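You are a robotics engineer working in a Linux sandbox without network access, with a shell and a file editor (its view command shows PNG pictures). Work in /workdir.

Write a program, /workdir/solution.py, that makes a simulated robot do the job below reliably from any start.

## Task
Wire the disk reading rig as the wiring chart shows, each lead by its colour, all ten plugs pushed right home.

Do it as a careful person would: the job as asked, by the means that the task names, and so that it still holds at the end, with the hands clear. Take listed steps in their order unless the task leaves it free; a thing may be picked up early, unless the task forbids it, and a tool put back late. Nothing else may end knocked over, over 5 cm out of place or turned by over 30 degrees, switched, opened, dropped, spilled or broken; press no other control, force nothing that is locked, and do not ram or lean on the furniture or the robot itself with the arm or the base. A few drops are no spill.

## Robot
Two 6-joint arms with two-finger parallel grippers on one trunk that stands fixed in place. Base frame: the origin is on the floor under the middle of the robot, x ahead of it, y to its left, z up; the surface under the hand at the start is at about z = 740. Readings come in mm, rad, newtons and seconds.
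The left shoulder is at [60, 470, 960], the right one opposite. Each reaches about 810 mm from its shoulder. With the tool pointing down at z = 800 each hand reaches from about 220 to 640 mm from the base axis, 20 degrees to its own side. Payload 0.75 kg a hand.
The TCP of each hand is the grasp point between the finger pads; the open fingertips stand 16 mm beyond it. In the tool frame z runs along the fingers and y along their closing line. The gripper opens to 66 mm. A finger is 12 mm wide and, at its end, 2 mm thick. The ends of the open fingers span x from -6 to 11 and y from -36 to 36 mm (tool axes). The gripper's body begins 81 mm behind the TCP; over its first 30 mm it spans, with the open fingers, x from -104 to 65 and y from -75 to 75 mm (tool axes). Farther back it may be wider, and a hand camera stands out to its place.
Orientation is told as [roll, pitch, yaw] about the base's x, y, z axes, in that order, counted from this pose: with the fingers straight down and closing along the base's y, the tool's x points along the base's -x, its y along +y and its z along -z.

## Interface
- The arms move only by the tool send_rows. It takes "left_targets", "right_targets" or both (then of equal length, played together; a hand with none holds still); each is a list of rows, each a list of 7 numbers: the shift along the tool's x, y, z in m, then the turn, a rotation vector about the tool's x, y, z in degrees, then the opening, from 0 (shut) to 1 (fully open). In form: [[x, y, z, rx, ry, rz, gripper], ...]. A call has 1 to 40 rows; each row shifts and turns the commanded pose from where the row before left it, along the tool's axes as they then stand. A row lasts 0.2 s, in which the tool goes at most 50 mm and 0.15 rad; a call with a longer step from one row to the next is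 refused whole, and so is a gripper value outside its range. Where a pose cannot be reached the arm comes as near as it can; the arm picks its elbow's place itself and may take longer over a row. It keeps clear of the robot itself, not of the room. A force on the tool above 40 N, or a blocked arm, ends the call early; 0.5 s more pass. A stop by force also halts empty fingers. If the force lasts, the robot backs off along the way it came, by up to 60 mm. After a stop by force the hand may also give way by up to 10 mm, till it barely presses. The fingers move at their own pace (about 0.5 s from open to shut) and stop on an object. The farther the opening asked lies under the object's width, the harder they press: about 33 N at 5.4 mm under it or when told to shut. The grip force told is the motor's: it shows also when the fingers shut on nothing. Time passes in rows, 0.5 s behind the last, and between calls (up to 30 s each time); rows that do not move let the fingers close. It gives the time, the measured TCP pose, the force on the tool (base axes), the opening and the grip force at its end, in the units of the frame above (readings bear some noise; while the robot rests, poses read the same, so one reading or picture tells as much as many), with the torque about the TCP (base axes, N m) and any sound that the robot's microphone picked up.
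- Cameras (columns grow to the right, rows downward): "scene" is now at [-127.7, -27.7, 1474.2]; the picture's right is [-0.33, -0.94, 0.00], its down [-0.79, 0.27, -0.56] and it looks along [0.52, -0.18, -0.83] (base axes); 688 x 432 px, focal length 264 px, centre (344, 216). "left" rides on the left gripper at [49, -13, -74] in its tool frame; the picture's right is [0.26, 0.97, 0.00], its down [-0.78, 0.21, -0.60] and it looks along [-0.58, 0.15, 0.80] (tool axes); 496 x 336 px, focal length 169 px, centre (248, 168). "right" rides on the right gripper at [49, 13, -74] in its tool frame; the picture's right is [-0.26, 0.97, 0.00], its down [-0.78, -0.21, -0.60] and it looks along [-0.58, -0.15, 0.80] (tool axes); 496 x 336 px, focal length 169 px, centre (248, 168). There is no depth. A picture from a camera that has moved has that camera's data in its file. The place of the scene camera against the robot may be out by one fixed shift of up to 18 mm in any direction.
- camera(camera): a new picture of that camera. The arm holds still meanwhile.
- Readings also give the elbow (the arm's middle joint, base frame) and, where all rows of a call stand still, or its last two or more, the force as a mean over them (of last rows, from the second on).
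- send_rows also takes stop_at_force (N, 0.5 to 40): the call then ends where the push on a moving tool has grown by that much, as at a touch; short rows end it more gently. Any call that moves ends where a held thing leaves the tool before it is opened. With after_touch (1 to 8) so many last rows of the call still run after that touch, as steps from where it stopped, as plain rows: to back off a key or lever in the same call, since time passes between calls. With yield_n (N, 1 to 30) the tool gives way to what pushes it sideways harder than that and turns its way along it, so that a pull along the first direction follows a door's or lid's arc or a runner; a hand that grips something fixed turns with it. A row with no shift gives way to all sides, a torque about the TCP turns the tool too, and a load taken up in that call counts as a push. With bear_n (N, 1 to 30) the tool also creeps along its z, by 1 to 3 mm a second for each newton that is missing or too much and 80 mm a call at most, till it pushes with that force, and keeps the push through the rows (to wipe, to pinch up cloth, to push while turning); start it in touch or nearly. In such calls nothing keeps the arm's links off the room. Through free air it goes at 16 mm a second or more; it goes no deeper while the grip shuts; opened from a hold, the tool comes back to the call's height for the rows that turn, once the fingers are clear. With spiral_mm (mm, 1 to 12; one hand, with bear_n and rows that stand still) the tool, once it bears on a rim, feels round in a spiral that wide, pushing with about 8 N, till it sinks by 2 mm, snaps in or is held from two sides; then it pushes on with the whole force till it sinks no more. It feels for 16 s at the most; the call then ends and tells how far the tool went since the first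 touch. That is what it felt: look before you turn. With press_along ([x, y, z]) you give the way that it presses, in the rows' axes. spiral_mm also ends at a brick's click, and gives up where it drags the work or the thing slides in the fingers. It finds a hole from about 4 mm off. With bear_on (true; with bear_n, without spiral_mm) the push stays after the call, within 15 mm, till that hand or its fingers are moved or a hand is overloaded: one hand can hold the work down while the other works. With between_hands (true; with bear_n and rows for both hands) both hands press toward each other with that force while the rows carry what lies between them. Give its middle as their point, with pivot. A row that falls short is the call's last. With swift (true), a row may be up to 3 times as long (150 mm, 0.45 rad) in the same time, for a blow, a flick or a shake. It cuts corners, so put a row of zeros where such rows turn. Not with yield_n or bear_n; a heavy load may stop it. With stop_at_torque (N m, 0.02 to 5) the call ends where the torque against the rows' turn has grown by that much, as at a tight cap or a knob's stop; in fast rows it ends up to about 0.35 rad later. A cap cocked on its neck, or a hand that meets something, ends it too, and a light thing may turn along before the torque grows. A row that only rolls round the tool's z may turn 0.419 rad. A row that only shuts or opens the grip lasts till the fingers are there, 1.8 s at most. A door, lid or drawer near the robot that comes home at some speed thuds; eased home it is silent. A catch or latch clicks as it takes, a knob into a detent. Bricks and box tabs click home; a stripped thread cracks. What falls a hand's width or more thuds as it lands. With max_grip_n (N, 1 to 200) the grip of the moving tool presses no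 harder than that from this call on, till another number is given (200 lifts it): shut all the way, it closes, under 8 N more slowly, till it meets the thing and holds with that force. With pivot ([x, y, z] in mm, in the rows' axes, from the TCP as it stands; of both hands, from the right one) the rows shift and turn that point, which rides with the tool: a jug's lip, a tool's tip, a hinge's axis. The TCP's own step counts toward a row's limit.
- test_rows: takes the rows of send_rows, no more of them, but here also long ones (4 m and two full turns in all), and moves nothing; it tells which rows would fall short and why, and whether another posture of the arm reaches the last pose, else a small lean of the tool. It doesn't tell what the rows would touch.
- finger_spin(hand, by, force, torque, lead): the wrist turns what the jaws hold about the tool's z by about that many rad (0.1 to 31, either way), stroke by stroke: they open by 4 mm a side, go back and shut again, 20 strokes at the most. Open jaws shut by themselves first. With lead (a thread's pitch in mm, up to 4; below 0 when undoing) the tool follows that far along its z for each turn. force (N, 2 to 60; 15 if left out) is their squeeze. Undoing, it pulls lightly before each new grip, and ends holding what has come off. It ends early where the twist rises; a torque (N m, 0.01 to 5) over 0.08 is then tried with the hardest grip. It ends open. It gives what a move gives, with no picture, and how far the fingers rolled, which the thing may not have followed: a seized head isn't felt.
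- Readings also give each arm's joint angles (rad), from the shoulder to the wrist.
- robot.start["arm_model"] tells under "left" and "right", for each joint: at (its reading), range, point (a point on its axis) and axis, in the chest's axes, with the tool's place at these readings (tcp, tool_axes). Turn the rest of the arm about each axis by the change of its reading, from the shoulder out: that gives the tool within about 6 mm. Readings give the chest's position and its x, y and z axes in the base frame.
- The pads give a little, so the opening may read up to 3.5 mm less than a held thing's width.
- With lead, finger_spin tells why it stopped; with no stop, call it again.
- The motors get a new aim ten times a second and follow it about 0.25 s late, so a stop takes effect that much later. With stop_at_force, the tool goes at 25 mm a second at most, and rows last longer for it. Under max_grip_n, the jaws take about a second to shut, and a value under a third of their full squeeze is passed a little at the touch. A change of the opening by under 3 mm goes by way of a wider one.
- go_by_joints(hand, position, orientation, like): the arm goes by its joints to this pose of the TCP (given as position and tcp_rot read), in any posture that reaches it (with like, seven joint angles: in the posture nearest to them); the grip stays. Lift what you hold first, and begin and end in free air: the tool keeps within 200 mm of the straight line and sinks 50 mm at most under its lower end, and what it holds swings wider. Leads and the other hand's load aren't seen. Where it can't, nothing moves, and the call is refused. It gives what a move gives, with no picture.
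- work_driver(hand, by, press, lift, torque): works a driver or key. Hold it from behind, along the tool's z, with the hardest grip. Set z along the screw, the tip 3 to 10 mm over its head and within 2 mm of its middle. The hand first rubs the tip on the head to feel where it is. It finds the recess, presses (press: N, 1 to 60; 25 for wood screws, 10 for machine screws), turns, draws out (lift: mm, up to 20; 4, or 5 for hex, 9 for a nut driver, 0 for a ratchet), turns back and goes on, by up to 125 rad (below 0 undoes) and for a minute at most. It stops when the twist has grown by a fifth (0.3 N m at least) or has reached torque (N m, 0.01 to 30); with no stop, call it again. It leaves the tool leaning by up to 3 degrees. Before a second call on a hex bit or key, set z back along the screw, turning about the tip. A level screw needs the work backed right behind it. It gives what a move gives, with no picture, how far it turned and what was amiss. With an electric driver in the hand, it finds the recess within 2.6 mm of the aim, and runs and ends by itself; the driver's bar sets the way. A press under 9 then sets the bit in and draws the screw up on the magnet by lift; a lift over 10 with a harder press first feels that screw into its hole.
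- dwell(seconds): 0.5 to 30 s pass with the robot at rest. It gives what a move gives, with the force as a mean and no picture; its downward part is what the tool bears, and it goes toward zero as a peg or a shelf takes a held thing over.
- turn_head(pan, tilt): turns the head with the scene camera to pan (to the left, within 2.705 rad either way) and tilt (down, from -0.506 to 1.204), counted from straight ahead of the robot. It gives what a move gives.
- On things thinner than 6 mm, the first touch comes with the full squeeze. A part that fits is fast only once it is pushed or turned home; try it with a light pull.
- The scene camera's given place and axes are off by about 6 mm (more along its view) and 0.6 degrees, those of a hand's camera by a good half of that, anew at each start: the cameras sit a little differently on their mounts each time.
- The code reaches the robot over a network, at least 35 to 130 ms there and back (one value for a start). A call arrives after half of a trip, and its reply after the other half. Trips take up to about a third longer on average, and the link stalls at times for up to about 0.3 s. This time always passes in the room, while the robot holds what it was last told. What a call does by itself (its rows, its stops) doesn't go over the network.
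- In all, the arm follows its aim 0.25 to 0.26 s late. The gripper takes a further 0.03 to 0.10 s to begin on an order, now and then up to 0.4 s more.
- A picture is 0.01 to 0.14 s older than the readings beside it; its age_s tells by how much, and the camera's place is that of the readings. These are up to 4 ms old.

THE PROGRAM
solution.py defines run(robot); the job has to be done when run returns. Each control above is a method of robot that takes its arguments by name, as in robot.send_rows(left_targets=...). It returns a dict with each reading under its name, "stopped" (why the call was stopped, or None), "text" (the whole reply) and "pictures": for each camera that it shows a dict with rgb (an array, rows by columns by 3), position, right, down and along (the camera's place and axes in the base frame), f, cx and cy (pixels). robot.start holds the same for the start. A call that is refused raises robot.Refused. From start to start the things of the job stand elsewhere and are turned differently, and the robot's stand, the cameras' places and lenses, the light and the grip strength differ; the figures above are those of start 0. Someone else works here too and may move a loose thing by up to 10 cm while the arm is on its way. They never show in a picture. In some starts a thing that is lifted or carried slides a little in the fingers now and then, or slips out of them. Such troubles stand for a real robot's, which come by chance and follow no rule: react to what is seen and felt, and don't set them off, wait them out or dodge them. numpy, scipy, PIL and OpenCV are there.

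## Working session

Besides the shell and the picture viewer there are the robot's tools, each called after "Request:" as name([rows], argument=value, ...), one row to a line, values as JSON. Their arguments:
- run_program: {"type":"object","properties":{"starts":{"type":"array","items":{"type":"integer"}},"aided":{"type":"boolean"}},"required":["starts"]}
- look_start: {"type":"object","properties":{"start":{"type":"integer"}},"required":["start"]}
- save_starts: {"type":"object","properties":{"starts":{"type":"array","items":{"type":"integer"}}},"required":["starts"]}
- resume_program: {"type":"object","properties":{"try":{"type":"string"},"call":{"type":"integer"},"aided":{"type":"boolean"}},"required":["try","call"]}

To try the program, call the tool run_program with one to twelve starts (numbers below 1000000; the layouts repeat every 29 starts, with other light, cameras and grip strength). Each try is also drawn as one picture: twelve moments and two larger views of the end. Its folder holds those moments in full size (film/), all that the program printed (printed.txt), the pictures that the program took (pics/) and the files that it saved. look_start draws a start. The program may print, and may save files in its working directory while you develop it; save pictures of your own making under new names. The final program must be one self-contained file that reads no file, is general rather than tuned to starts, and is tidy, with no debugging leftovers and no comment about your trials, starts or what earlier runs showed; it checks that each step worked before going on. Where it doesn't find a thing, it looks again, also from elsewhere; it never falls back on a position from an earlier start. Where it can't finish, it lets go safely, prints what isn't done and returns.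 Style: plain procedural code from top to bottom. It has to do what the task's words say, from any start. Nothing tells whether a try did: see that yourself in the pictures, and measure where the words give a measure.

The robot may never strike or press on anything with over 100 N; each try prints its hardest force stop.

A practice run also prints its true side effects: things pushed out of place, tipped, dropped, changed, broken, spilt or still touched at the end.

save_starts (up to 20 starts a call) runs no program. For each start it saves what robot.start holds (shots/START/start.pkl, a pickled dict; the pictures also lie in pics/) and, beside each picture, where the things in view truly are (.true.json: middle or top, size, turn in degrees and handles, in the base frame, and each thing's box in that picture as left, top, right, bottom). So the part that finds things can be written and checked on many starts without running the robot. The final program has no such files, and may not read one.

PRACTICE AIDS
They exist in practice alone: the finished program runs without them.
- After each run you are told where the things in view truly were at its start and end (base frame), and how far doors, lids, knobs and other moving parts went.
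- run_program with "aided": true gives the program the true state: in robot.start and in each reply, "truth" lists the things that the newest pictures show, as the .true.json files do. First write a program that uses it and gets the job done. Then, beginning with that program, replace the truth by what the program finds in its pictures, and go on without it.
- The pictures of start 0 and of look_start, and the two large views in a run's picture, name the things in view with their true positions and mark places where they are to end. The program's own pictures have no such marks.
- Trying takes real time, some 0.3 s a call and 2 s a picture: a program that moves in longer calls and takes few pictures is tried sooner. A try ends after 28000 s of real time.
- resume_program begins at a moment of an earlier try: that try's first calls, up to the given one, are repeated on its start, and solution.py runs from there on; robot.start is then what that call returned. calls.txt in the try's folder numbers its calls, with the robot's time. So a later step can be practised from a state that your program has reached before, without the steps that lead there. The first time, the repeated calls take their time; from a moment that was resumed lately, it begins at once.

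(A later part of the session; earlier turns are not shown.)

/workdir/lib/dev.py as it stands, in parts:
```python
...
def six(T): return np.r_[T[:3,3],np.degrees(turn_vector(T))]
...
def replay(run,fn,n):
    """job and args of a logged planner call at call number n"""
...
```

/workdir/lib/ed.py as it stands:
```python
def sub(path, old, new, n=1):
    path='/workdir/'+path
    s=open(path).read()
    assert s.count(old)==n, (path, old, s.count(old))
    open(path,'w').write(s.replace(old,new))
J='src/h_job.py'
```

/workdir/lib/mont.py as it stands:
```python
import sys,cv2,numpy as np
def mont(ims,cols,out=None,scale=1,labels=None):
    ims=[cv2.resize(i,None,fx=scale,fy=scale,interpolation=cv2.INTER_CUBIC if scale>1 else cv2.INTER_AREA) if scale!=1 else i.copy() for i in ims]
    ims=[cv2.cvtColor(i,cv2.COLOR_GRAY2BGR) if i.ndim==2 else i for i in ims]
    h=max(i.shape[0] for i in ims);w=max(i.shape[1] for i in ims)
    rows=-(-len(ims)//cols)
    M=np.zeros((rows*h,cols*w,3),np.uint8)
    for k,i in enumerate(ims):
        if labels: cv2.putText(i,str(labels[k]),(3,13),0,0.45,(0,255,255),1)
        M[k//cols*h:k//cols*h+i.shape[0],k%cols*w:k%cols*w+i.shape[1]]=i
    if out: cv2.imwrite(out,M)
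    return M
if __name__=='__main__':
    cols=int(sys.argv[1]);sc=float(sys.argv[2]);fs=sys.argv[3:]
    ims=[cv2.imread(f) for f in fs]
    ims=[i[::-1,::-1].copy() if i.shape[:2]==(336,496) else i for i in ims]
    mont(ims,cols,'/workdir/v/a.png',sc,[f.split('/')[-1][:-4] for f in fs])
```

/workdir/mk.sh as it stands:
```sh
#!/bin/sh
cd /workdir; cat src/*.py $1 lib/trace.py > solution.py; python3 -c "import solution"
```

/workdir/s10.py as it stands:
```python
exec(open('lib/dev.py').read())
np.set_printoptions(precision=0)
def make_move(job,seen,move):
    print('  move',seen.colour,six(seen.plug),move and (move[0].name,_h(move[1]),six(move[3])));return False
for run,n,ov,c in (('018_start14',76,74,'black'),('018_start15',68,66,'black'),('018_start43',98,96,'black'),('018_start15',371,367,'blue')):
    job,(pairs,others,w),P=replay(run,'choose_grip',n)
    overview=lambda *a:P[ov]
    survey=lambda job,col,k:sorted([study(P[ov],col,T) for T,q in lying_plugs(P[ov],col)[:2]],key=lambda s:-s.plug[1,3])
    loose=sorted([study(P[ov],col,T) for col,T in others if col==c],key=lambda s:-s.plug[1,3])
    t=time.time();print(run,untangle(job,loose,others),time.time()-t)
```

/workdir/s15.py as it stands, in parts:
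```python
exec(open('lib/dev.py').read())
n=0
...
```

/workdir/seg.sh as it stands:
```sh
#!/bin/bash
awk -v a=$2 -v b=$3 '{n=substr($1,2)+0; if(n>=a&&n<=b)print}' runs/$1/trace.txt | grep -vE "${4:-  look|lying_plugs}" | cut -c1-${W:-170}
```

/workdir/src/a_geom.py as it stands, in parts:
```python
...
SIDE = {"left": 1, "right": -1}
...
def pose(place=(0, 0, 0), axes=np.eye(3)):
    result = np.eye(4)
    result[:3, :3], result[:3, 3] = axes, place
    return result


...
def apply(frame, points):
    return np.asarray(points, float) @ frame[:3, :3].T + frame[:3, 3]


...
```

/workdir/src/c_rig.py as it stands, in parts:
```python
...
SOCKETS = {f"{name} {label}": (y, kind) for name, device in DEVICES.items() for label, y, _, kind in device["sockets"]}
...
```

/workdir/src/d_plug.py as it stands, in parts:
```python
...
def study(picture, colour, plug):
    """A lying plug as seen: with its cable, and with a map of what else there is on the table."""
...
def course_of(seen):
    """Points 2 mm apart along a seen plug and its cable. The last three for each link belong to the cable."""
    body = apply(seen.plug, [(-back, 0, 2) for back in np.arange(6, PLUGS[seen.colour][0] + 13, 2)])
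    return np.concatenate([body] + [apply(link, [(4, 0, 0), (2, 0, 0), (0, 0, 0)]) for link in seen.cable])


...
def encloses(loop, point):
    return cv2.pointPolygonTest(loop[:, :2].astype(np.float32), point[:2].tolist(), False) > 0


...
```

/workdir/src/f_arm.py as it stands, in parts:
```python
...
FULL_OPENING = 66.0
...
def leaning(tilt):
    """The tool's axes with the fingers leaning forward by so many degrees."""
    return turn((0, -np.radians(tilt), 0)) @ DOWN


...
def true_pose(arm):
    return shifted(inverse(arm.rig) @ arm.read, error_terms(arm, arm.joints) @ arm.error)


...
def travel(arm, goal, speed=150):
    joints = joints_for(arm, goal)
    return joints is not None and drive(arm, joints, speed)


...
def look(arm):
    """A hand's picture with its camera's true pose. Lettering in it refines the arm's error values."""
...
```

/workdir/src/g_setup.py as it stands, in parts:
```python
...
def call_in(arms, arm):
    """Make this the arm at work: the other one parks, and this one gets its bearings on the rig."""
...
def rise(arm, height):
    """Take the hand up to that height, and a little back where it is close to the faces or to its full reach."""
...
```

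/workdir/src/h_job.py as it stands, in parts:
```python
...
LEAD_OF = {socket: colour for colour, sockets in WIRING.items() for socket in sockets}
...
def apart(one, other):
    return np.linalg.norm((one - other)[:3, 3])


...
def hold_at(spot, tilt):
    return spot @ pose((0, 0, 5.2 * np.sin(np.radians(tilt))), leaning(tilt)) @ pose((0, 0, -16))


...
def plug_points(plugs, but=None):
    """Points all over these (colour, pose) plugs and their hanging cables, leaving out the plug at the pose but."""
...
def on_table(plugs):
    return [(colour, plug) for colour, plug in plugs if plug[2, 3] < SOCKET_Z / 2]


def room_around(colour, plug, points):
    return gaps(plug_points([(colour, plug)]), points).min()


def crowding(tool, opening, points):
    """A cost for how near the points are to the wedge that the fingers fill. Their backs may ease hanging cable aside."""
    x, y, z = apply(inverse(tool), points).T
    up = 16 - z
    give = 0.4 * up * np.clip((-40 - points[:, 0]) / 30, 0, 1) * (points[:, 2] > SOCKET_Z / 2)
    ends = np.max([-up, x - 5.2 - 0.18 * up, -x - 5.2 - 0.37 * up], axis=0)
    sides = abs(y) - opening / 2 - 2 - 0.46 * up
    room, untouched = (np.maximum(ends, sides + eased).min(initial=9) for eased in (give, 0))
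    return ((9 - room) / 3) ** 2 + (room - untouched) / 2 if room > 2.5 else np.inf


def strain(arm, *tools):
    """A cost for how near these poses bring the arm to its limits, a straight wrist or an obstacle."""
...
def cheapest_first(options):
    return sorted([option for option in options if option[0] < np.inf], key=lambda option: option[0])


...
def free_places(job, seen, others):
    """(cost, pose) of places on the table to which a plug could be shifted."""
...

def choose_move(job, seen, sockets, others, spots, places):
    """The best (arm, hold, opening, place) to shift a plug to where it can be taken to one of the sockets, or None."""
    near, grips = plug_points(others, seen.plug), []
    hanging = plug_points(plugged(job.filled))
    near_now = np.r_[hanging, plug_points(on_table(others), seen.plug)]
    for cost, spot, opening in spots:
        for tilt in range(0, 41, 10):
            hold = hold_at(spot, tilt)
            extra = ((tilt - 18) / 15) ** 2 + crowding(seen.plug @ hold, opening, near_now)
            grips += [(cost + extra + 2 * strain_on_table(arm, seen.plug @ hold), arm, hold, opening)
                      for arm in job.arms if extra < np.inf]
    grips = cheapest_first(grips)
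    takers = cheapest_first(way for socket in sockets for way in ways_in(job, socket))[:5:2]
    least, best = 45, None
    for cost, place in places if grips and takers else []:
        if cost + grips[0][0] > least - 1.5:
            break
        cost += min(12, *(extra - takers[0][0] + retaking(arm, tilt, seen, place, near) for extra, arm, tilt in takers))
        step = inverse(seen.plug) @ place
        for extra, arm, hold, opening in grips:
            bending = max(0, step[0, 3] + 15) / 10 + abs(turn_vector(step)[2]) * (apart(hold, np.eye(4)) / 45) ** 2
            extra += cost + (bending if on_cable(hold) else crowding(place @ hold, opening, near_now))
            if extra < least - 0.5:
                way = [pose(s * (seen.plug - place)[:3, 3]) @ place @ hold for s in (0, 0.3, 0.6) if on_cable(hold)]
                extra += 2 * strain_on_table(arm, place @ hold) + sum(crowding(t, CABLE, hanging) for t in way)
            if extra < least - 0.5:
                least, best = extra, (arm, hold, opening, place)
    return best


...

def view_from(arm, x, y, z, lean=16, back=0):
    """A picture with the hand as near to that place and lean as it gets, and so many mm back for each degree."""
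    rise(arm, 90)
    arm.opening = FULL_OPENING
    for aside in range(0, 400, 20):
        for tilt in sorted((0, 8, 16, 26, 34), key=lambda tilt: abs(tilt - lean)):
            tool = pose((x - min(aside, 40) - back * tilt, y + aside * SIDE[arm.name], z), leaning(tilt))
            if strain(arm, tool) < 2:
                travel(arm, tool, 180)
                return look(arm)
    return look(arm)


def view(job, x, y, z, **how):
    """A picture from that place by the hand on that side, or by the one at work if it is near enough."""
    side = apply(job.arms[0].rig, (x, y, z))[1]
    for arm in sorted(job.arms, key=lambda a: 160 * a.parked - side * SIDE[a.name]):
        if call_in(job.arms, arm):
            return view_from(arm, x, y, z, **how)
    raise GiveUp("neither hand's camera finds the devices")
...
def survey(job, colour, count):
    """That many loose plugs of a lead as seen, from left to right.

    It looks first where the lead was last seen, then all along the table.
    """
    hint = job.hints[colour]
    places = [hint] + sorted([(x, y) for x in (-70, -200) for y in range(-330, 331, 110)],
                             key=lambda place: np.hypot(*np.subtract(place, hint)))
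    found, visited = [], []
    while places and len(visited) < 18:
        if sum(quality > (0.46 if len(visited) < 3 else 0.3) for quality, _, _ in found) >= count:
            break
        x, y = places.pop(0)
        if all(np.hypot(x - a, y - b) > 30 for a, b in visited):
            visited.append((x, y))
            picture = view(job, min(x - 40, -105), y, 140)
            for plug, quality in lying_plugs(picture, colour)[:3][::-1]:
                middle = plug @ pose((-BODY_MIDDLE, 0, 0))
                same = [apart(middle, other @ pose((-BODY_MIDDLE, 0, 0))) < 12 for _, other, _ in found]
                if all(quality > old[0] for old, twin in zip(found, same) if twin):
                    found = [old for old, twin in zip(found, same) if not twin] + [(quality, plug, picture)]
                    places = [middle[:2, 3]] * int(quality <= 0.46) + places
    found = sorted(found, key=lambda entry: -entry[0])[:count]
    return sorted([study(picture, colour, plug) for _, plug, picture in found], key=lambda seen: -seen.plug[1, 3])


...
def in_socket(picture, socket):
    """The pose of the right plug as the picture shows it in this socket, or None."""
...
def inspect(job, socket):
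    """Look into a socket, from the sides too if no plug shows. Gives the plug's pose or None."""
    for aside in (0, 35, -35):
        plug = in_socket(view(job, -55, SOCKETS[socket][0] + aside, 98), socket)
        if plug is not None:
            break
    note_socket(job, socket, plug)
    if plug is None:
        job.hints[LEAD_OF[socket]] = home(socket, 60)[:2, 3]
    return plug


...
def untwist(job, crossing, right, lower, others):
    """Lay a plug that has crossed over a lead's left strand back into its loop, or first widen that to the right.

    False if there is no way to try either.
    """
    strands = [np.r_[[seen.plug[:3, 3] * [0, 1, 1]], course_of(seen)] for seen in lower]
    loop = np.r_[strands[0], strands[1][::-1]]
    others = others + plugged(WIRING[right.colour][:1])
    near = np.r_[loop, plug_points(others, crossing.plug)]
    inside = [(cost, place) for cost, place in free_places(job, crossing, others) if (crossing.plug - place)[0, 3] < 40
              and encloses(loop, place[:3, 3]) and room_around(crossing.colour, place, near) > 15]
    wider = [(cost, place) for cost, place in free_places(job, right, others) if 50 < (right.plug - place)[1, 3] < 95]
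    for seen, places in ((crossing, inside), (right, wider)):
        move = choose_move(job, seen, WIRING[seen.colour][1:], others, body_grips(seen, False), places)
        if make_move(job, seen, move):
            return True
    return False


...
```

```bash
cd /workdir && cat > t.py <<'E'
exec(open('lib/dev.py').read())
np.set_printoptions(precision=0)
run='022_start102'
for n,ov in ((92,90),(111,109)):
    job,(seen,socks,others,spots,places),P=replay(run,'choose_move',n)
    lower=sorted([study(P[ov],c,T) for c,T in on_table(others) if c=='black'],key=lambda s:-s.plug[1,3])
    print(n,[len(s.cable) for s in lower],[(c,six(T)[[0,1,5]]) for c,T in others])
    strands = [np.r_[[s.plug[:3, 3] * [0, 1, 1]], course_of(s)] for s in lower]
    loop = np.r_[strands[0], strands[1][::-1]]
    pts=plug_points(others,seen.plug)
    r=[(round(c,1),six(p)[[0,1,5]],round(room_around('grey',p,loop)),round(room_around('grey',p,pts))) for c,p in free_places(job,seen,others) if encloses(loop,p[:3,3]) and (seen.plug-p)[0,3]<40]
    for x in sorted(r,key=lambda x:-min(x[2:]))[:6]: print(x)
    near=plug_points(others,seen.plug)
    print([[round(min(99,crowding(seen.plug@hold_at(s,t),o,near))) for t in range(0,41,10)] for c,s,o in spots],[round(c,1) for c,s,o in spots])
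E
timeout 300 python3 t.py
```

```text
92 [28, 28] [('red', array([  -0., -297.,    0.])), ('red', array([  -0., -203.,    0.])), ('black', array([-39., -58.,  -9.])), ('black', array([ -75., -179.,  -33.])), ('black', array([ -0., -82.,   0.]))]
(np.float64(4.0), array([ -70., -118.,   18.]), 15, 18)
(np.float64(5.1), array([ -70., -133.,    0.]), 15, 15)
(np.float64(4.9), array([-110.,  -73.,  -20.]), 18, 14)
(np.float64(5.1), array([ -70., -118.,    0.]), 28, 14)
(np.float64(4.6), array([ -70., -118.,   20.]), 13, 16)
(np.float64(6.5), array([ -70., -133.,  -20.]), 25, 13)
[[0, 0, 0, 0, 0], [0, 0, 0, 0, 0], [0, 0, 0, 0, 0], [0, 0, 0, 0, 0], [0, 0, 0, 0, 0], [0, 0, 0, 0, 0]] [np.float32(1.3), np.float32(2.0), np.float32(0.0), np.float32(0.7), np.float32(2.0), np.float32(2.7)]
111 [28, 28] [('red', array([  -0., -297.,    0.])), ('red', array([  -0., -203.,    0.])), ('black', array([-38., -54.,  21.])), ('black', array([ -78., -267.,  -32.])), ('black', array([ -0., -82.,   0.]))]
(np.float64(1.9), array([ -70., -129.,   20.]), 30, 30)
(np.float64(1.9), array([ -70., -129.,   22.]), 30, 30)
(np.float64(2.2), array([ -70., -144.,    0.]), 30, 30)
(np.float64(2.2), array([ -70., -144.,   20.]), 30, 30)
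(np.float64(2.2), array([ -70., -144.,   22.]), 30, 30)
(np.float64(2.2), array([ -90., -144.,    0.]), 30, 30)
[[99, 99, 99, 99, 99], [99, 99, 99, 99, 99], [99, 99, 99, 99, 99], [99, 99, 99, 99, 99], [99, 99, 99, 99, 99], [99, 99, 99, 99, 99]] [np.float32(1.3), np.float32(2.0), np.float32(0.0), np.float32(0.7), np.float32(2.0), np.float32(2.7)]
```

```bash
cd /workdir && grep -h -c untwist runs/02[02]_*/trace.txt | tr '\n' ' '; grep -E 'untwist|swing' runs/02[02]_*/trace.txt runs/019*/trace.txt | cut -c1-140; W=150 ./seg.sh 022_start72 60 250 '  look|lying_plugs|UNLOC|settle|cable_aside|set_down|check_hold|REPLY|push' | head -60
```

```text
0 0 0 0 0 0 0 0 0 2 5 0 6 0 0 0 0 2 0 0 2 0 0 2 runs/020_start105/trace.txt:[286 437s] choose_swing blue MOVE swing ([-69.9 119.2 15.9], [-62.7 67.2 16.9]) L ([-227.1 71.6 58.9], [-216.2 1
runs/020_start39/trace.txt:[146 225s] choose_swing blue MOVE swing ([-58.5 132.4 24.1], [-37.5 84.9 24. ]) NONE
runs/020_start46/trace.txt:[142 221s] choose_swing blue MOVE swing ([-106.3 125.5 25.2], [-79.4 79.4 26.5]) L ([-227.9 87.8 25.2], [-204.7 1
runs/020_start46/trace.txt:[193 303s] choose_swing blue MOVE swing ([-91.1 140.3 -18.4], [-88.7 79.4 -21.8]) NONE
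runs/020_start48/trace.txt:[20 32s] choose_swing black MOVE swing ([-119.1 -69.3 9.1], [-110.9 -121.2 8.5]) R ([-208.7 -73.4 -11. ], [-195.7
runs/020_start58/trace.txt:[70 103s] choose_swing grey MOVE swing ([-48.8 27. 25.5], [-23.7 -21. 22.8]) R ([-198.5 -47.3 68.1], [-179.3 82.3
runs/020_start65/trace.txt:[20 33s] choose_swing black MOVE swing ([ -82.1 -140.4 6.5], [ -79.2 -192.9 4.2]) R ([-201. -133.6 -7.8], [-169.6
runs/020_start65/trace.txt:[259 402s] untwist MOVE True
runs/020_start65/trace.txt:[282 437s] untwist MOVE True
runs/020_start73/trace.txt:[80 128s] untwist MOVE True
runs/020_start73/trace.txt:[98 160s] untwist MOVE True
runs/020_start73/trace.txt:[117 192s] untwist MOVE True
runs/020_start73/trace.txt:[248 390s] untwist MOVE True
runs/020_start73/trace.txt:[266 419s] untwist MOVE True
runs/020_start76/trace.txt:[193 316s] choose_swing blue MOVE swing ([-69.7 119.4 16.1], [-62.7 67.1 16.7]) L ([-227.5 72.5 59. ], [-216.1 18
runs/022_start102/trace.txt:[83 125s] untwist MOVE True
runs/022_start102/trace.txt:[104 162s] untwist MOVE True
runs/022_start102/trace.txt:[123 194s] untwist MOVE True
runs/022_start102/trace.txt:[132 207s] untwist MOVE False
runs/022_start102/trace.txt:[363 557s] untwist MOVE True
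runs/022_start102/trace.txt:[388 593s] untwist MOVE True
runs/022_start134/trace.txt:[206 315s] choose_swing blue MOVE swing ([-70. 119.4 16.3], [-62.7 67.7 17.6]) L ([-227.1 71.4 59.3], [-216.4 18
runs/022_start163/trace.txt:[202 309s] choose_swing blue MOVE swing ([-70.2 119.3 16. ], [-62.9 67.5 17.1]) L ([-227.7 72. 59. ], [-216.6 18
runs/022_start32/trace.txt:[120 188s] choose_swing blue MOVE swing ([-80.8 146.7 -15.7], [-94. 96.6 -15. ]) NONE
runs/022_start32/trace.txt:[202 311s] choose_swing yellow MOVE swing ([-135. 260.2 10.7], [-129.7 204.3 6.5]) L ([-248.9 258.6 -3.7], [-233.
runs/022_start60/trace.txt:[86 134s] untwist MOVE True
runs/022_start60/trace.txt:[109 169s] untwist MOVE True
runs/022_start60/trace.txt:[176 262s] choose_swing blue MOVE swing ([-67. 119.8 -0.5], [-68. 67.5 -1.3]) NONE
runs/022_start72/trace.txt:[91 143s] untwist MOVE True
runs/022_start72/trace.txt:[107 166s] choose_swing grey MOVE swing ([-85.3 45. 23.7], [-61.8 -3. 30.9]) L ([-195.9 7.5 26.6], [-174.6 79.1 -
runs/022_start72/trace.txt:[150 241s] untwist MOVE True
runs/022_start72/trace.txt:[312 472s] choose_swing yellow MOVE swing ([-144.4 241.7 24.1], [-122.1 191.5 19.9]) L ([-236.8 215.4 1.2], [-229
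runs/022_start87/trace.txt:[70 104s] choose_swing grey MOVE swing ([-49.4 26.7 24.9], [-24.6 -21.2 22.5]) R ([-199.4 -47.9 67.5], [-180.5 81
runs/022_start94/trace.txt:[20 34s] choose_swing black MOVE swing ([ -81.9 -140.6 6.4], [ -79.1 -192.9 4.3]) R ([-165.9 -142.1 -10.8], [-143
runs/022_start94/trace.txt:[239 366s] untwist MOVE True
runs/022_start94/trace.txt:[260 397s] untwist MOVE True
runs/019_start14/trace.txt:[92 140s] untwist MOVE True
runs/019_start14/trace.txt:[123 194s] untwist MOVE True
runs/019_start14/trace.txt:[256 379s] choose_swing yellow MOVE swing ([-145. 241.2 25. ], [-122.8 190.3 17.6]) L ([-237.7 216.6 -0.8], [-230
runs/019_start14/trace.txt:[279 407s] choose_swing yellow MOVE swing ([-144.7 241.9 24.3], [-122.4 191. 17.3]) L ([-237.6 217.3 4.2], [-230.
runs/019_start15/trace.txt:[82 122s] untwist MOVE True
runs/019_start15/trace.txt:[101 154s] untwist MOVE True
runs/019_start15/trace.txt:[281 415s] untwist MOVE True
runs/019_start15/trace.txt:[302 446s] untwist MOVE True
runs/019_start30/trace.txt:[122 169s] choose_swing blue MOVE swing ([-41.9 146.6 8.4], [-34.3 94.9 8. ]) NONE
runs/019_start31/trace.txt:[80 127s] untwist MOVE True
runs/019_start31/trace.txt:[101 160s] untwist MOVE True
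runs/019_start43/trace.txt:[86 139s] untwist MOVE True
runs/019_start43/trace.txt:[116 191s] untwist MOVE True
runs/019_start43/trace.txt:[268 422s] choose_swing yellow MOVE swing ([-144.7 241.6 26. ], [-121.9 191. 18.3]) L ([-236.8 216.5 3.1], [-229.
runs/019_start44/trace.txt:[79 117s] untwist MOVE True
runs/019_start44/trace.txt:[98 149s] untwist MOVE True
runs/019_start44/trace.txt:[167 245s] choose_swing blue MOVE swing ([-56.5 171.3 -3.2], [-59. 119.3 -4.2]) NONE
runs/019_start44/trace.txt:[244 355s] untwist MOVE True
runs/019_start44/trace.txt:[266 388s] untwist MOVE True
runs/019_start65/trace.txt:[20 29s] choose_swing black MOVE swing ([ -82.1 -140.5 6.5], [ -79.2 -192.8 4.2]) R ([-230.2 -218.3 -15.9], [-237
runs/019_start65/trace.txt:[337 504s] untwist MOVE True
runs/019_start65/trace.txt:[360 538s] untwist MOVE True
runs/019_start76/trace.txt:[143 218s] choose_swing blue MOVE swing ([-69.7 119.5 16.5], [-62.7 67. 16.8]) L ([-227.3 71.9 59.5], [-216.1 187
[62 90s] in_socket screen 12 V [ 0.6 -0.2 0. -0.3 0.4 -0.6] (1.00, 0.97)
[68 96s] survey black 2 (([-48.6 -81.6 -33.9], pic68, cover 0, 12), ([ -78.5 -132.3 -37. ], pic66, cover 0, 5)) 
[70 101s] lies_under black grey () pic70
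[75 110s] survey grey 2 (([-85.3 45. 23.9], pic75, cover 0, 4), ([-61.8 -2. 29.8], pic75, cover 0, 6)) 
[75 110s] lies_under grey black () pic70
[75 110s] choose_move grey MOVE [-61.8 -2. 29.8] NONE
[75 110s] choose_move black MOVE [ -78.5 -132.3 -37. ] R tilt 10 back 15 [-160. -192.3 0. ]
[86 133s] grip black [-0.4 0. 0. 0. 0.2 0. ] width 10.80 (1.00, 0.84) q [ 0.7 -0.2 1.3]
[91 143s] untwist MOVE True
[100 152s] survey black 2 (([-46.4 -74.5 -3.7], pic100, cover 0, 3), ([-164.2 -209.3 -39.2], pic94, cover 0, 6)) 
[102 157s] lies_under black grey () pic102
[107 166s] survey grey 2 (([-85.3 45. 23.7], pic107, cover 0, 4), ([-61.8 -3. 30.9], pic107, cover 0, 7)) 
[107 166s] choose_swing grey MOVE swing ([-85.3 45. 23.7], [-61.8 -3. 30.9]) L ([-195.9 7.5 26.6], [-174.6 79.1 -13.4])
[113 174s]   FORCE L [ 3.8 -2.4 13.4]
[114 175s] grip grey [-1.6 0.6 -1.7 0.2 0. -0.2] width 2.40 (1.00, 0.42) q [1.5 0. 0.9]
[131 202s] survey black 2 (([-50.7 -76.3 -16.4], pic131, cover 0, 2), ([-165. -206.3 -61.2], pic127, cover 0, 16)) 
[133 206s] lies_under black grey () pic133
[138 215s] survey grey 2 (([-61.5 64.3 1.1], pic138, cover 0, 11), ([-55.8 -2.5 3. ], pic138, cover 0, 7)) 
[138 215s] lies_under grey black () pic133
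[138 215s] choose_move grey MOVE [-55.8 -2.5 3. ] L tilt 40 back 15 [ -70. -152.5 -20. ]
[145 231s] grip grey [ 0.4 0. 0.4 0. -0. 0. ] width 19.80 (1.00, 0.89) q [ 1.5 -0.9 0.7]
[150 241s] untwist MOVE True
[162 257s] survey black 2 (([-50.5 -76.3 -15.9], pic162, cover 0, 2), ([-165.2 -206.7 -61.9], pic156, cover 0, 9)) 
[164 261s] choose_grip black R tilt 27 back 15 open 25 lift 2.0 [-165.2 -206.7 -61.9] supply 19 V
[166 265s] in_socket supply 19 V empty (1.00, 0.02)
[174 276s] grip black [ 0.3 0. -0.1 0. -0.1 0. ] width 10.80 (1.00, 0.92) q [ 1.3 -0.4 1.2]
[183 292s] plug_in supply 19 V OK
[186 295s] in_socket supply 19 V [ 0.4 -0. 0. -0. 0.1 -0.2] (1.00, 0.80)
[194 303s] survey black 1 (([-47.7 -77.9 33.4], pic194, cover 0, 7)) 
[194 303s] choose_grip black R tilt 36 back 15 open 25 lift 2.0 [-47.7 -77.9 33.4] computer 19 V
[196 308s] in_socket computer 19 V empty (1.00, 0.00)
[204 318s] grip black [-0.6 0. -0.4 0. -0.2 0. ] width 10.80 (1.00, 0.65) q [ 1.3 -0.5 0.4]
[209 325s] plug_in computer 19 V FAILED
[216 336s] in_socket computer 19 V empty (0.22, 0.06)
[219 340s] survey black 1 (([-79.4 -75.6 44.7], pic219, cover 0, 28)) 
[219 340s] choose_grip black R tilt 33 back 21 open 19 lift 4.7 [-79.4 -75.6 44.7] computer 19 V
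[221 344s] in_socket computer 19 V empty (1.00, 0.00)
[228 354s] grip black [-0.6 0. -0.6 0. 0.2 0. ] width 10.80 (1.00, 0.84) q [ 1.4 -0.3 0.4]
[237 367s] plug_in computer 19 V OK
[240 370s] in_socket computer 19 V [ 1.1 -0.4 0. -0.2 0.2 -0.5] (1.00, 0.83)
[248 382s] survey grey 2 (([-58.4 64.9 36.5], pic248, cover 0, 11), ([ -70.9 -151.6 -27.3], pic248, cover 0, 1)) 
[250 385s] choose_grip grey R tilt 27 back 15 open 34 lift 2.0 [ -70.9 -151.6 -27.3] screen VIDEO
```

```bash
cd /workdir && cp -r src old/src_022 && cat > e.py <<'E'
exec(open('lib/ed.py').read())
sub(J,'''def view_from(arm, x, y, z, lean=16, back=0):
    """A picture with the hand as near to that place and lean as it gets, and so many mm back for each degree."""
    rise(arm, 90)
    arm.opening = FULL_OPENING
    for aside in range(0, 400, 20):
        for tilt in sorted((0, 8, 16, 26, 34), key=lambda tilt: abs(tilt - lean)):
            tool = pose((x - min(aside, 40) - back * tilt, y + aside * SIDE[arm.name], z), leaning(tilt))
            if strain(arm, tool) < 2:
                travel(arm, tool, 180)
                return look(arm)
    return look(arm)


def view(job, x, y, z, **how):
    """A picture from that place by the hand on that side, or by the one at work if it is near enough."""
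    side = apply(job.arms[0].rig, (x, y, z))[1]
    for arm in sorted(job.arms, key=lambda a: 160 * a.parked - side * SIDE[a.name]):
        if call_in(job.arms, arm):
''','''def viewpoint(arm, x, y, z, lean=16, back=0):
    """The tool's pose as near to that place and lean as the arm gets, and so many mm back for each degree."""
    for aside, tilt in product(range(0, 400, 20), sorted((0, 8, 16, 26, 34), key=lambda tilt: abs(tilt - lean))):
        tool = pose((x - min(aside, 40) - back * tilt, y + aside * SIDE[arm.name], z), leaning(tilt))
        if strain(arm, tool) < 2:
            return tool
    return true_pose(arm)


def view_from(arm, x, y, z, **how):
    rise(arm, 90)
    arm.opening = FULL_OPENING
    travel(arm, viewpoint(arm, x, y, z, **how), 180)
    return look(arm)


def view(job, x, y, z, **how):
    """A picture from that place by the hand on that side, or by the one at work if it gets near enough."""
    side = apply(job.arms[0].rig, (x, y, z))[1]
    for _, arm in cheapest_first(
            (160 * arm.parked - side * SIDE[arm.name] + 4 * abs(viewpoint(arm, x, y, z, **how)[1, 3] - y), arm)
            for arm in job.arms):
        if call_in(job.arms, arm):
''')
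sub(J,'''    for aside in (0, 35, -35):
        plug = in_socket(view(job, -55, SOCKETS[socket][0] + aside, 98), socket)
''','''    for x, aside, z in ((-55, 0, 98), (-55, 14, 98), (-55, -14, 98), (-80, 0, 120)):
        plug = in_socket(view(job, x, SOCKETS[socket][0] + aside, z), socket)
''')
sub(J,'"""Look into a socket, from the sides too if no plug shows.','"""Look into a socket, from other places too if no plug shows.')
sub(J,'''    found = sorted(found, key=lambda entry: -entry[0])[:count]
''','''    found = sorted([entry for entry in found if entry[0] > 0.25], key=lambda entry: -entry[0])[:count]
''')
sub(J,'''    inside = [(cost, place) for cost, place in free_places(job, crossing, others) if (crossing.plug - place)[0, 3] < 40
              and encloses(loop, place[:3, 3]) and room_around(crossing.colour, place, near) > 15]
    wider = [(cost, place) for cost, place in free_places(job, right, others) if 50 < (right.plug - place)[1, 3] < 95]
''','''    inside = [(cost, room_around(crossing.colour, place, near), place)
              for cost, place in free_places(job, crossing, others)
              if (crossing.plug - place)[0, 3] < 40 and encloses(loop, place[:3, 3])]
    inside = cheapest_first((cost + max(0, 18 - room), place) for cost, room, place in inside if room > 12)
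    wider = [(cost, place) for cost, place in free_places(job, right, others)
             if 50 < (right.plug - place)[1, 3] < 95 and apart(place, lower[0].plug) < 200]
''')
E
python3 e.py; grep -E 'choose_move (black|blue|red|grey) MOVE.*back (11|15|21) ' runs/019_start{14,15,31,43,44,65}/trace.txt runs/020_start{65,73}/trace.txt runs/022_start{60,72,94,102}/trace.txt | cut -c6-150; grep -B12 -m1 'untwist' runs/019_start14/trace.txt | grep survey | cut -c1-150
```

```text
019_start14/trace.txt:[76 107s] choose_move black MOVE [ -78.3 -133.2 -37.3] R tilt 20 back 15 [-160. -193.2 0. ]
019_start14/trace.txt:[106 162s] choose_move grey MOVE [-60.1 -3. 29.4] R tilt 40 back 15 [ -70. -123. 20.]
019_start15/trace.txt:[70 99s] choose_move black MOVE [ -46. -110.2 -8. ] R tilt 20 back 15 [ -70. -170.2 -8. ]
019_start15/trace.txt:[89 131s] choose_move grey MOVE [-78.8 -12.5 18.5] R tilt 20 back 15 [ -70. -117.5 18.5]
019_start15/trace.txt:[269 392s] choose_move blue MOVE [-58.7 119.1 -3.7] L tilt 20 back 15 [-70. 59.1 0. ]
019_start31/trace.txt:[68 103s] choose_move black MOVE [ -78.9 -156.4 3.8] R tilt 20 back 15 [ -70. -246.4 0. ]
019_start31/trace.txt:[89 139s] choose_move grey MOVE [-77.3 -60.2 19.4] R tilt 10 back 15 [ -70. -135.2 19.4]
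019_start43/trace.txt:[71 106s] choose_move black MOVE [ -78.2 -132.5 -36.9] R tilt 20 back 15 [-160. -192.5 0. ]
019_start43/trace.txt:[100 160s] choose_move grey MOVE [-61.2 -2.9 29.6] R tilt 30 back 15 [ -70. -122.9 29.6]
019_start44/trace.txt:[67 94s] choose_move black MOVE [ -46.1 -110.2 -8. ] R tilt 20 back 15 [ -70. -170.2 -8. ]
019_start44/trace.txt:[86 126s] choose_move grey MOVE [-79.2 -12.5 18.9] R tilt 20 back 15 [ -70. -132.5 0. ]
019_start44/trace.txt:[231 334s] choose_move blue MOVE [-58.9 119.5 -3.8] L tilt 20 back 15 [-70. 59.5 0. ]
019_start65/trace.txt:[88 126s] choose_move grey MOVE [-69.4 -39.9 30.5] R tilt 20 back 15 [-90. -24.9 30.5]
019_start65/trace.txt:[325 483s] choose_move blue MOVE [-69.7 75.7 -7.9] L tilt 20 back 15 [-70. 15.7 0. ]
020_start65/trace.txt:[40 70s] choose_move black MOVE [ -78.2 -193.3 -19.9] R tilt 20 back 15 [-110. -178.3 -19.9]
020_start65/trace.txt:[110 175s] choose_move grey MOVE [-21.7 -31.2 20.4] R tilt 20 back 15 [-70. -31.2 0. ]
020_start65/trace.txt:[245 379s] choose_move blue MOVE [-69.6 75.6 -7.9] L tilt 30 back 15 [-70. 15.6 0. ]
020_start73/trace.txt:[69 107s] choose_move black MOVE [ -46.1 -110.2 -8. ] R tilt 20 back 15 [ -70. -170.2 -8. ]
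020_start73/trace.txt:[86 136s] choose_move black MOVE [ -46.1 -115.1 -8.8] R tilt 20 back 15 [ -90. -175.1 -8.8]
020_start73/trace.txt:[105 169s] choose_move grey MOVE [-78.3 -12.5 18.6] R tilt 20 back 15 [ -70. -132.5 0. ]
020_start73/trace.txt:[237 368s] choose_move blue MOVE [-58.5 118.9 -4.3] L tilt 20 back 15 [-70. 58.9 0. ]
022_start60/trace.txt:[72 109s] choose_move black MOVE [ -79.6 -156.4 3.7] R tilt 20 back 15 [ -70. -246.4 0. ]
022_start60/trace.txt:[97 149s] choose_move grey MOVE [-80.7 -61.7 17.8] R tilt 10 back 15 [ -70. -136.7 17.8]
022_start72/trace.txt:[75 110s] choose_move black MOVE [ -78.5 -132.3 -37. ] R tilt 10 back 15 [-160. -192.3 0. ]
022_start72/trace.txt:[138 215s] choose_move grey MOVE [-55.8 -2.5 3. ] L tilt 40 back 15 [ -70. -152.5 -20. ]
022_start94/trace.txt:[40 65s] choose_move black MOVE [ -78.3 -193.1 -12. ] R tilt 20 back 15 [-110. -178.1 -12. ]
022_start94/trace.txt:[109 172s] choose_move grey MOVE [-72.8 -41.9 29.6] R tilt 20 back 15 [-110. -56.9 20. ]
022_start94/trace.txt:[227 345s] choose_move blue MOVE [-69.7 75.8 -7.7] L tilt 30 back 15 [-70. 15.8 0. ]
022_start102/trace.txt:[71 103s] choose_move black MOVE [ -46.5 -110.7 -9.4] R tilt 20 back 15 [ -70. -170.7 -9.4]
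022_start102/trace.txt:[92 136s] choose_move black MOVE [ -75.1 -179.2 -32.8] R tilt 20 back 15 [ -70. -254.2 0. ]
022_start102/trace.txt:[111 171s] choose_move black MOVE [ -77.7 -266.7 -31.8] R tilt 20 back 15 [-135. -326.7 -31.8]
022_start102/trace.txt:[351 537s] choose_move blue MOVE [-58.8 119.4 -3.8] L tilt 20 back 15 [-70. 59.4 0. ]
[76 107s] survey grey 2 (([-82.7 46.3 24.3], pic76, cover 0, 4), ([-58.5 -2.1 28.3], pic76, cover 0, 7)) 
```

```bash
cd /workdir && timeout 500 python3 s10.py; cat > t.py <<'E'
exec(open('lib/dev.py').read())
np.set_printoptions(precision=0)
job,a,P=replay('022_start72','choose_grip',401)
print(job.arms[0].rig[:3,3])
for s in LEAD_OF:
    t=time.time();y=SOCKETS[s][0]
    print(s,[ (six(viewpoint(arm,-55,y,98))[:3]-[0,y,0]) for arm in job.arms],'%.2f'%(time.time()-t))
E
timeout 300 python3 t.py
```

```text
  move grey [-57.   1.   6.  -0.  -0.  31.] None
  move black [ -78. -133.    6.   -0.    1.  -37.] ('left', '30/15', array([-160., -193.,    6.,    0.,    0.,  -37.]))
018_start14 False 6.380279064178467
  move grey [-77. -10.   6.  -0.  -0.  20.] ('right', '20/15', array([-110.,  -70.,    6.,    0.,    0.,    0.]))
  move black [ -46. -110.    6.   -0.    0.   -8.] ('right', '20/15', array([ -90., -170.,    6.,    0.,    0.,    0.]))
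018_start15 False 6.155862808227539
  move grey [-62.  28.   6.   0.  -0.  14.] None
  move black [ -87. -130.    6.   -0.    0.  -38.] ('left', '30/15', array([-160., -190.,    6.,    0.,    0.,  -20.]))
018_start43 False 4.61189603805542
  move yellow [-86. 213.   6.   0.   0.  11.] None
  move blue [-59. 119.   5.   0.   0.  -4.] ('left', '20/15', array([-90.,  59.,   5.,   0.,   0.,   0.]))
018_start15 False 4.466457366943359
[546.  90. 740.]
screen 12 V [array([-95.,  80.,  98.]), array([-55.,   0.,  98.])] 0.34
supply 12 V [array([-95., 180.,  98.]), array([-55.,   0.,  98.])] 0.70
computer 19 V [array([-55.,   0.,  98.]), array([-55.,   0.,  98.])] 0.05
supply 19 V [array([-95., 140.,  98.]), array([-55.,   0.,  98.])] 0.53
computer VIDEO [array([-55.,   0.,  98.]), array([-75., -20.,  98.])] 0.17
screen VIDEO [array([-95.,  40.,  98.]), array([-55.,   0.,  98.])] 0.20
dock DATA [array([-55.,   0.,  98.]), array([ -95., -200.,   98.])] 0.95
computer FAST [array([-55.,   0.,  98.]), array([ -95., -100.,   98.])] 0.44
switch 2 [array([-55.,   0.,  98.]), array([ -95., -320.,   98.])] 1.66
computer NET [array([-55.,   0.,  98.]), array([ -95., -140.,   98.])] 0.65
```

```bash
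cd /workdir && cat > e.py <<'E'
exec(open('lib/ed.py').read())
sub(J,'''    for aside, tilt in product(range(0, 400, 20), sorted((0, 8, 16, 26, 34), key=lambda tilt: abs(tilt - lean))):
''','''    tilts = sorted((0, 8, 16, 26, 34), key=lambda tilt: abs(tilt - lean))
    for aside, tilt in product((0, 20, 40, 70, 110, 160, 240), tilts):
''')
sub(J,'''    """Lay a plug that has crossed over a lead's left strand back into its loop, or first widen that to the right.
''','''    """Widen a lead's narrow loop to the right, or lay a plug that has crossed over its left strand back into it.
''')
sub(J,'''             if 50 < (right.plug - place)[1, 3] < 95 and apart(place, lower[0].plug) < 200]
    for seen, places in ((crossing, inside), (right, wider)):
''','''             if 50 < (right.plug - place)[1, 3] < 95 and apart(right.plug, lower[0].plug) < 100]
    for seen, places in ((right, wider), (crossing, inside)):
''')
E
python3 e.py; ./mk.sh; awk 'length>120{print FILENAME": "FNR}' src/*.py
```

```text
src/h_job.py: 91
```

```bash
cd /workdir && cat > e.py <<'E'
exec(open('lib/ed.py').read())
sub(J,'''"""A cost for how near the points are to the wedge that the fingers fill. Their backs may ease hanging cable aside."""''',
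'''"""A cost for how near the points are to the fingers, whose backs may ease hanging cable aside."""''')
E
python3 e.py; ./mk.sh; awk 'length>120{print FILENAME": "FNR}' src/*.py
```

```text
(no output)
```

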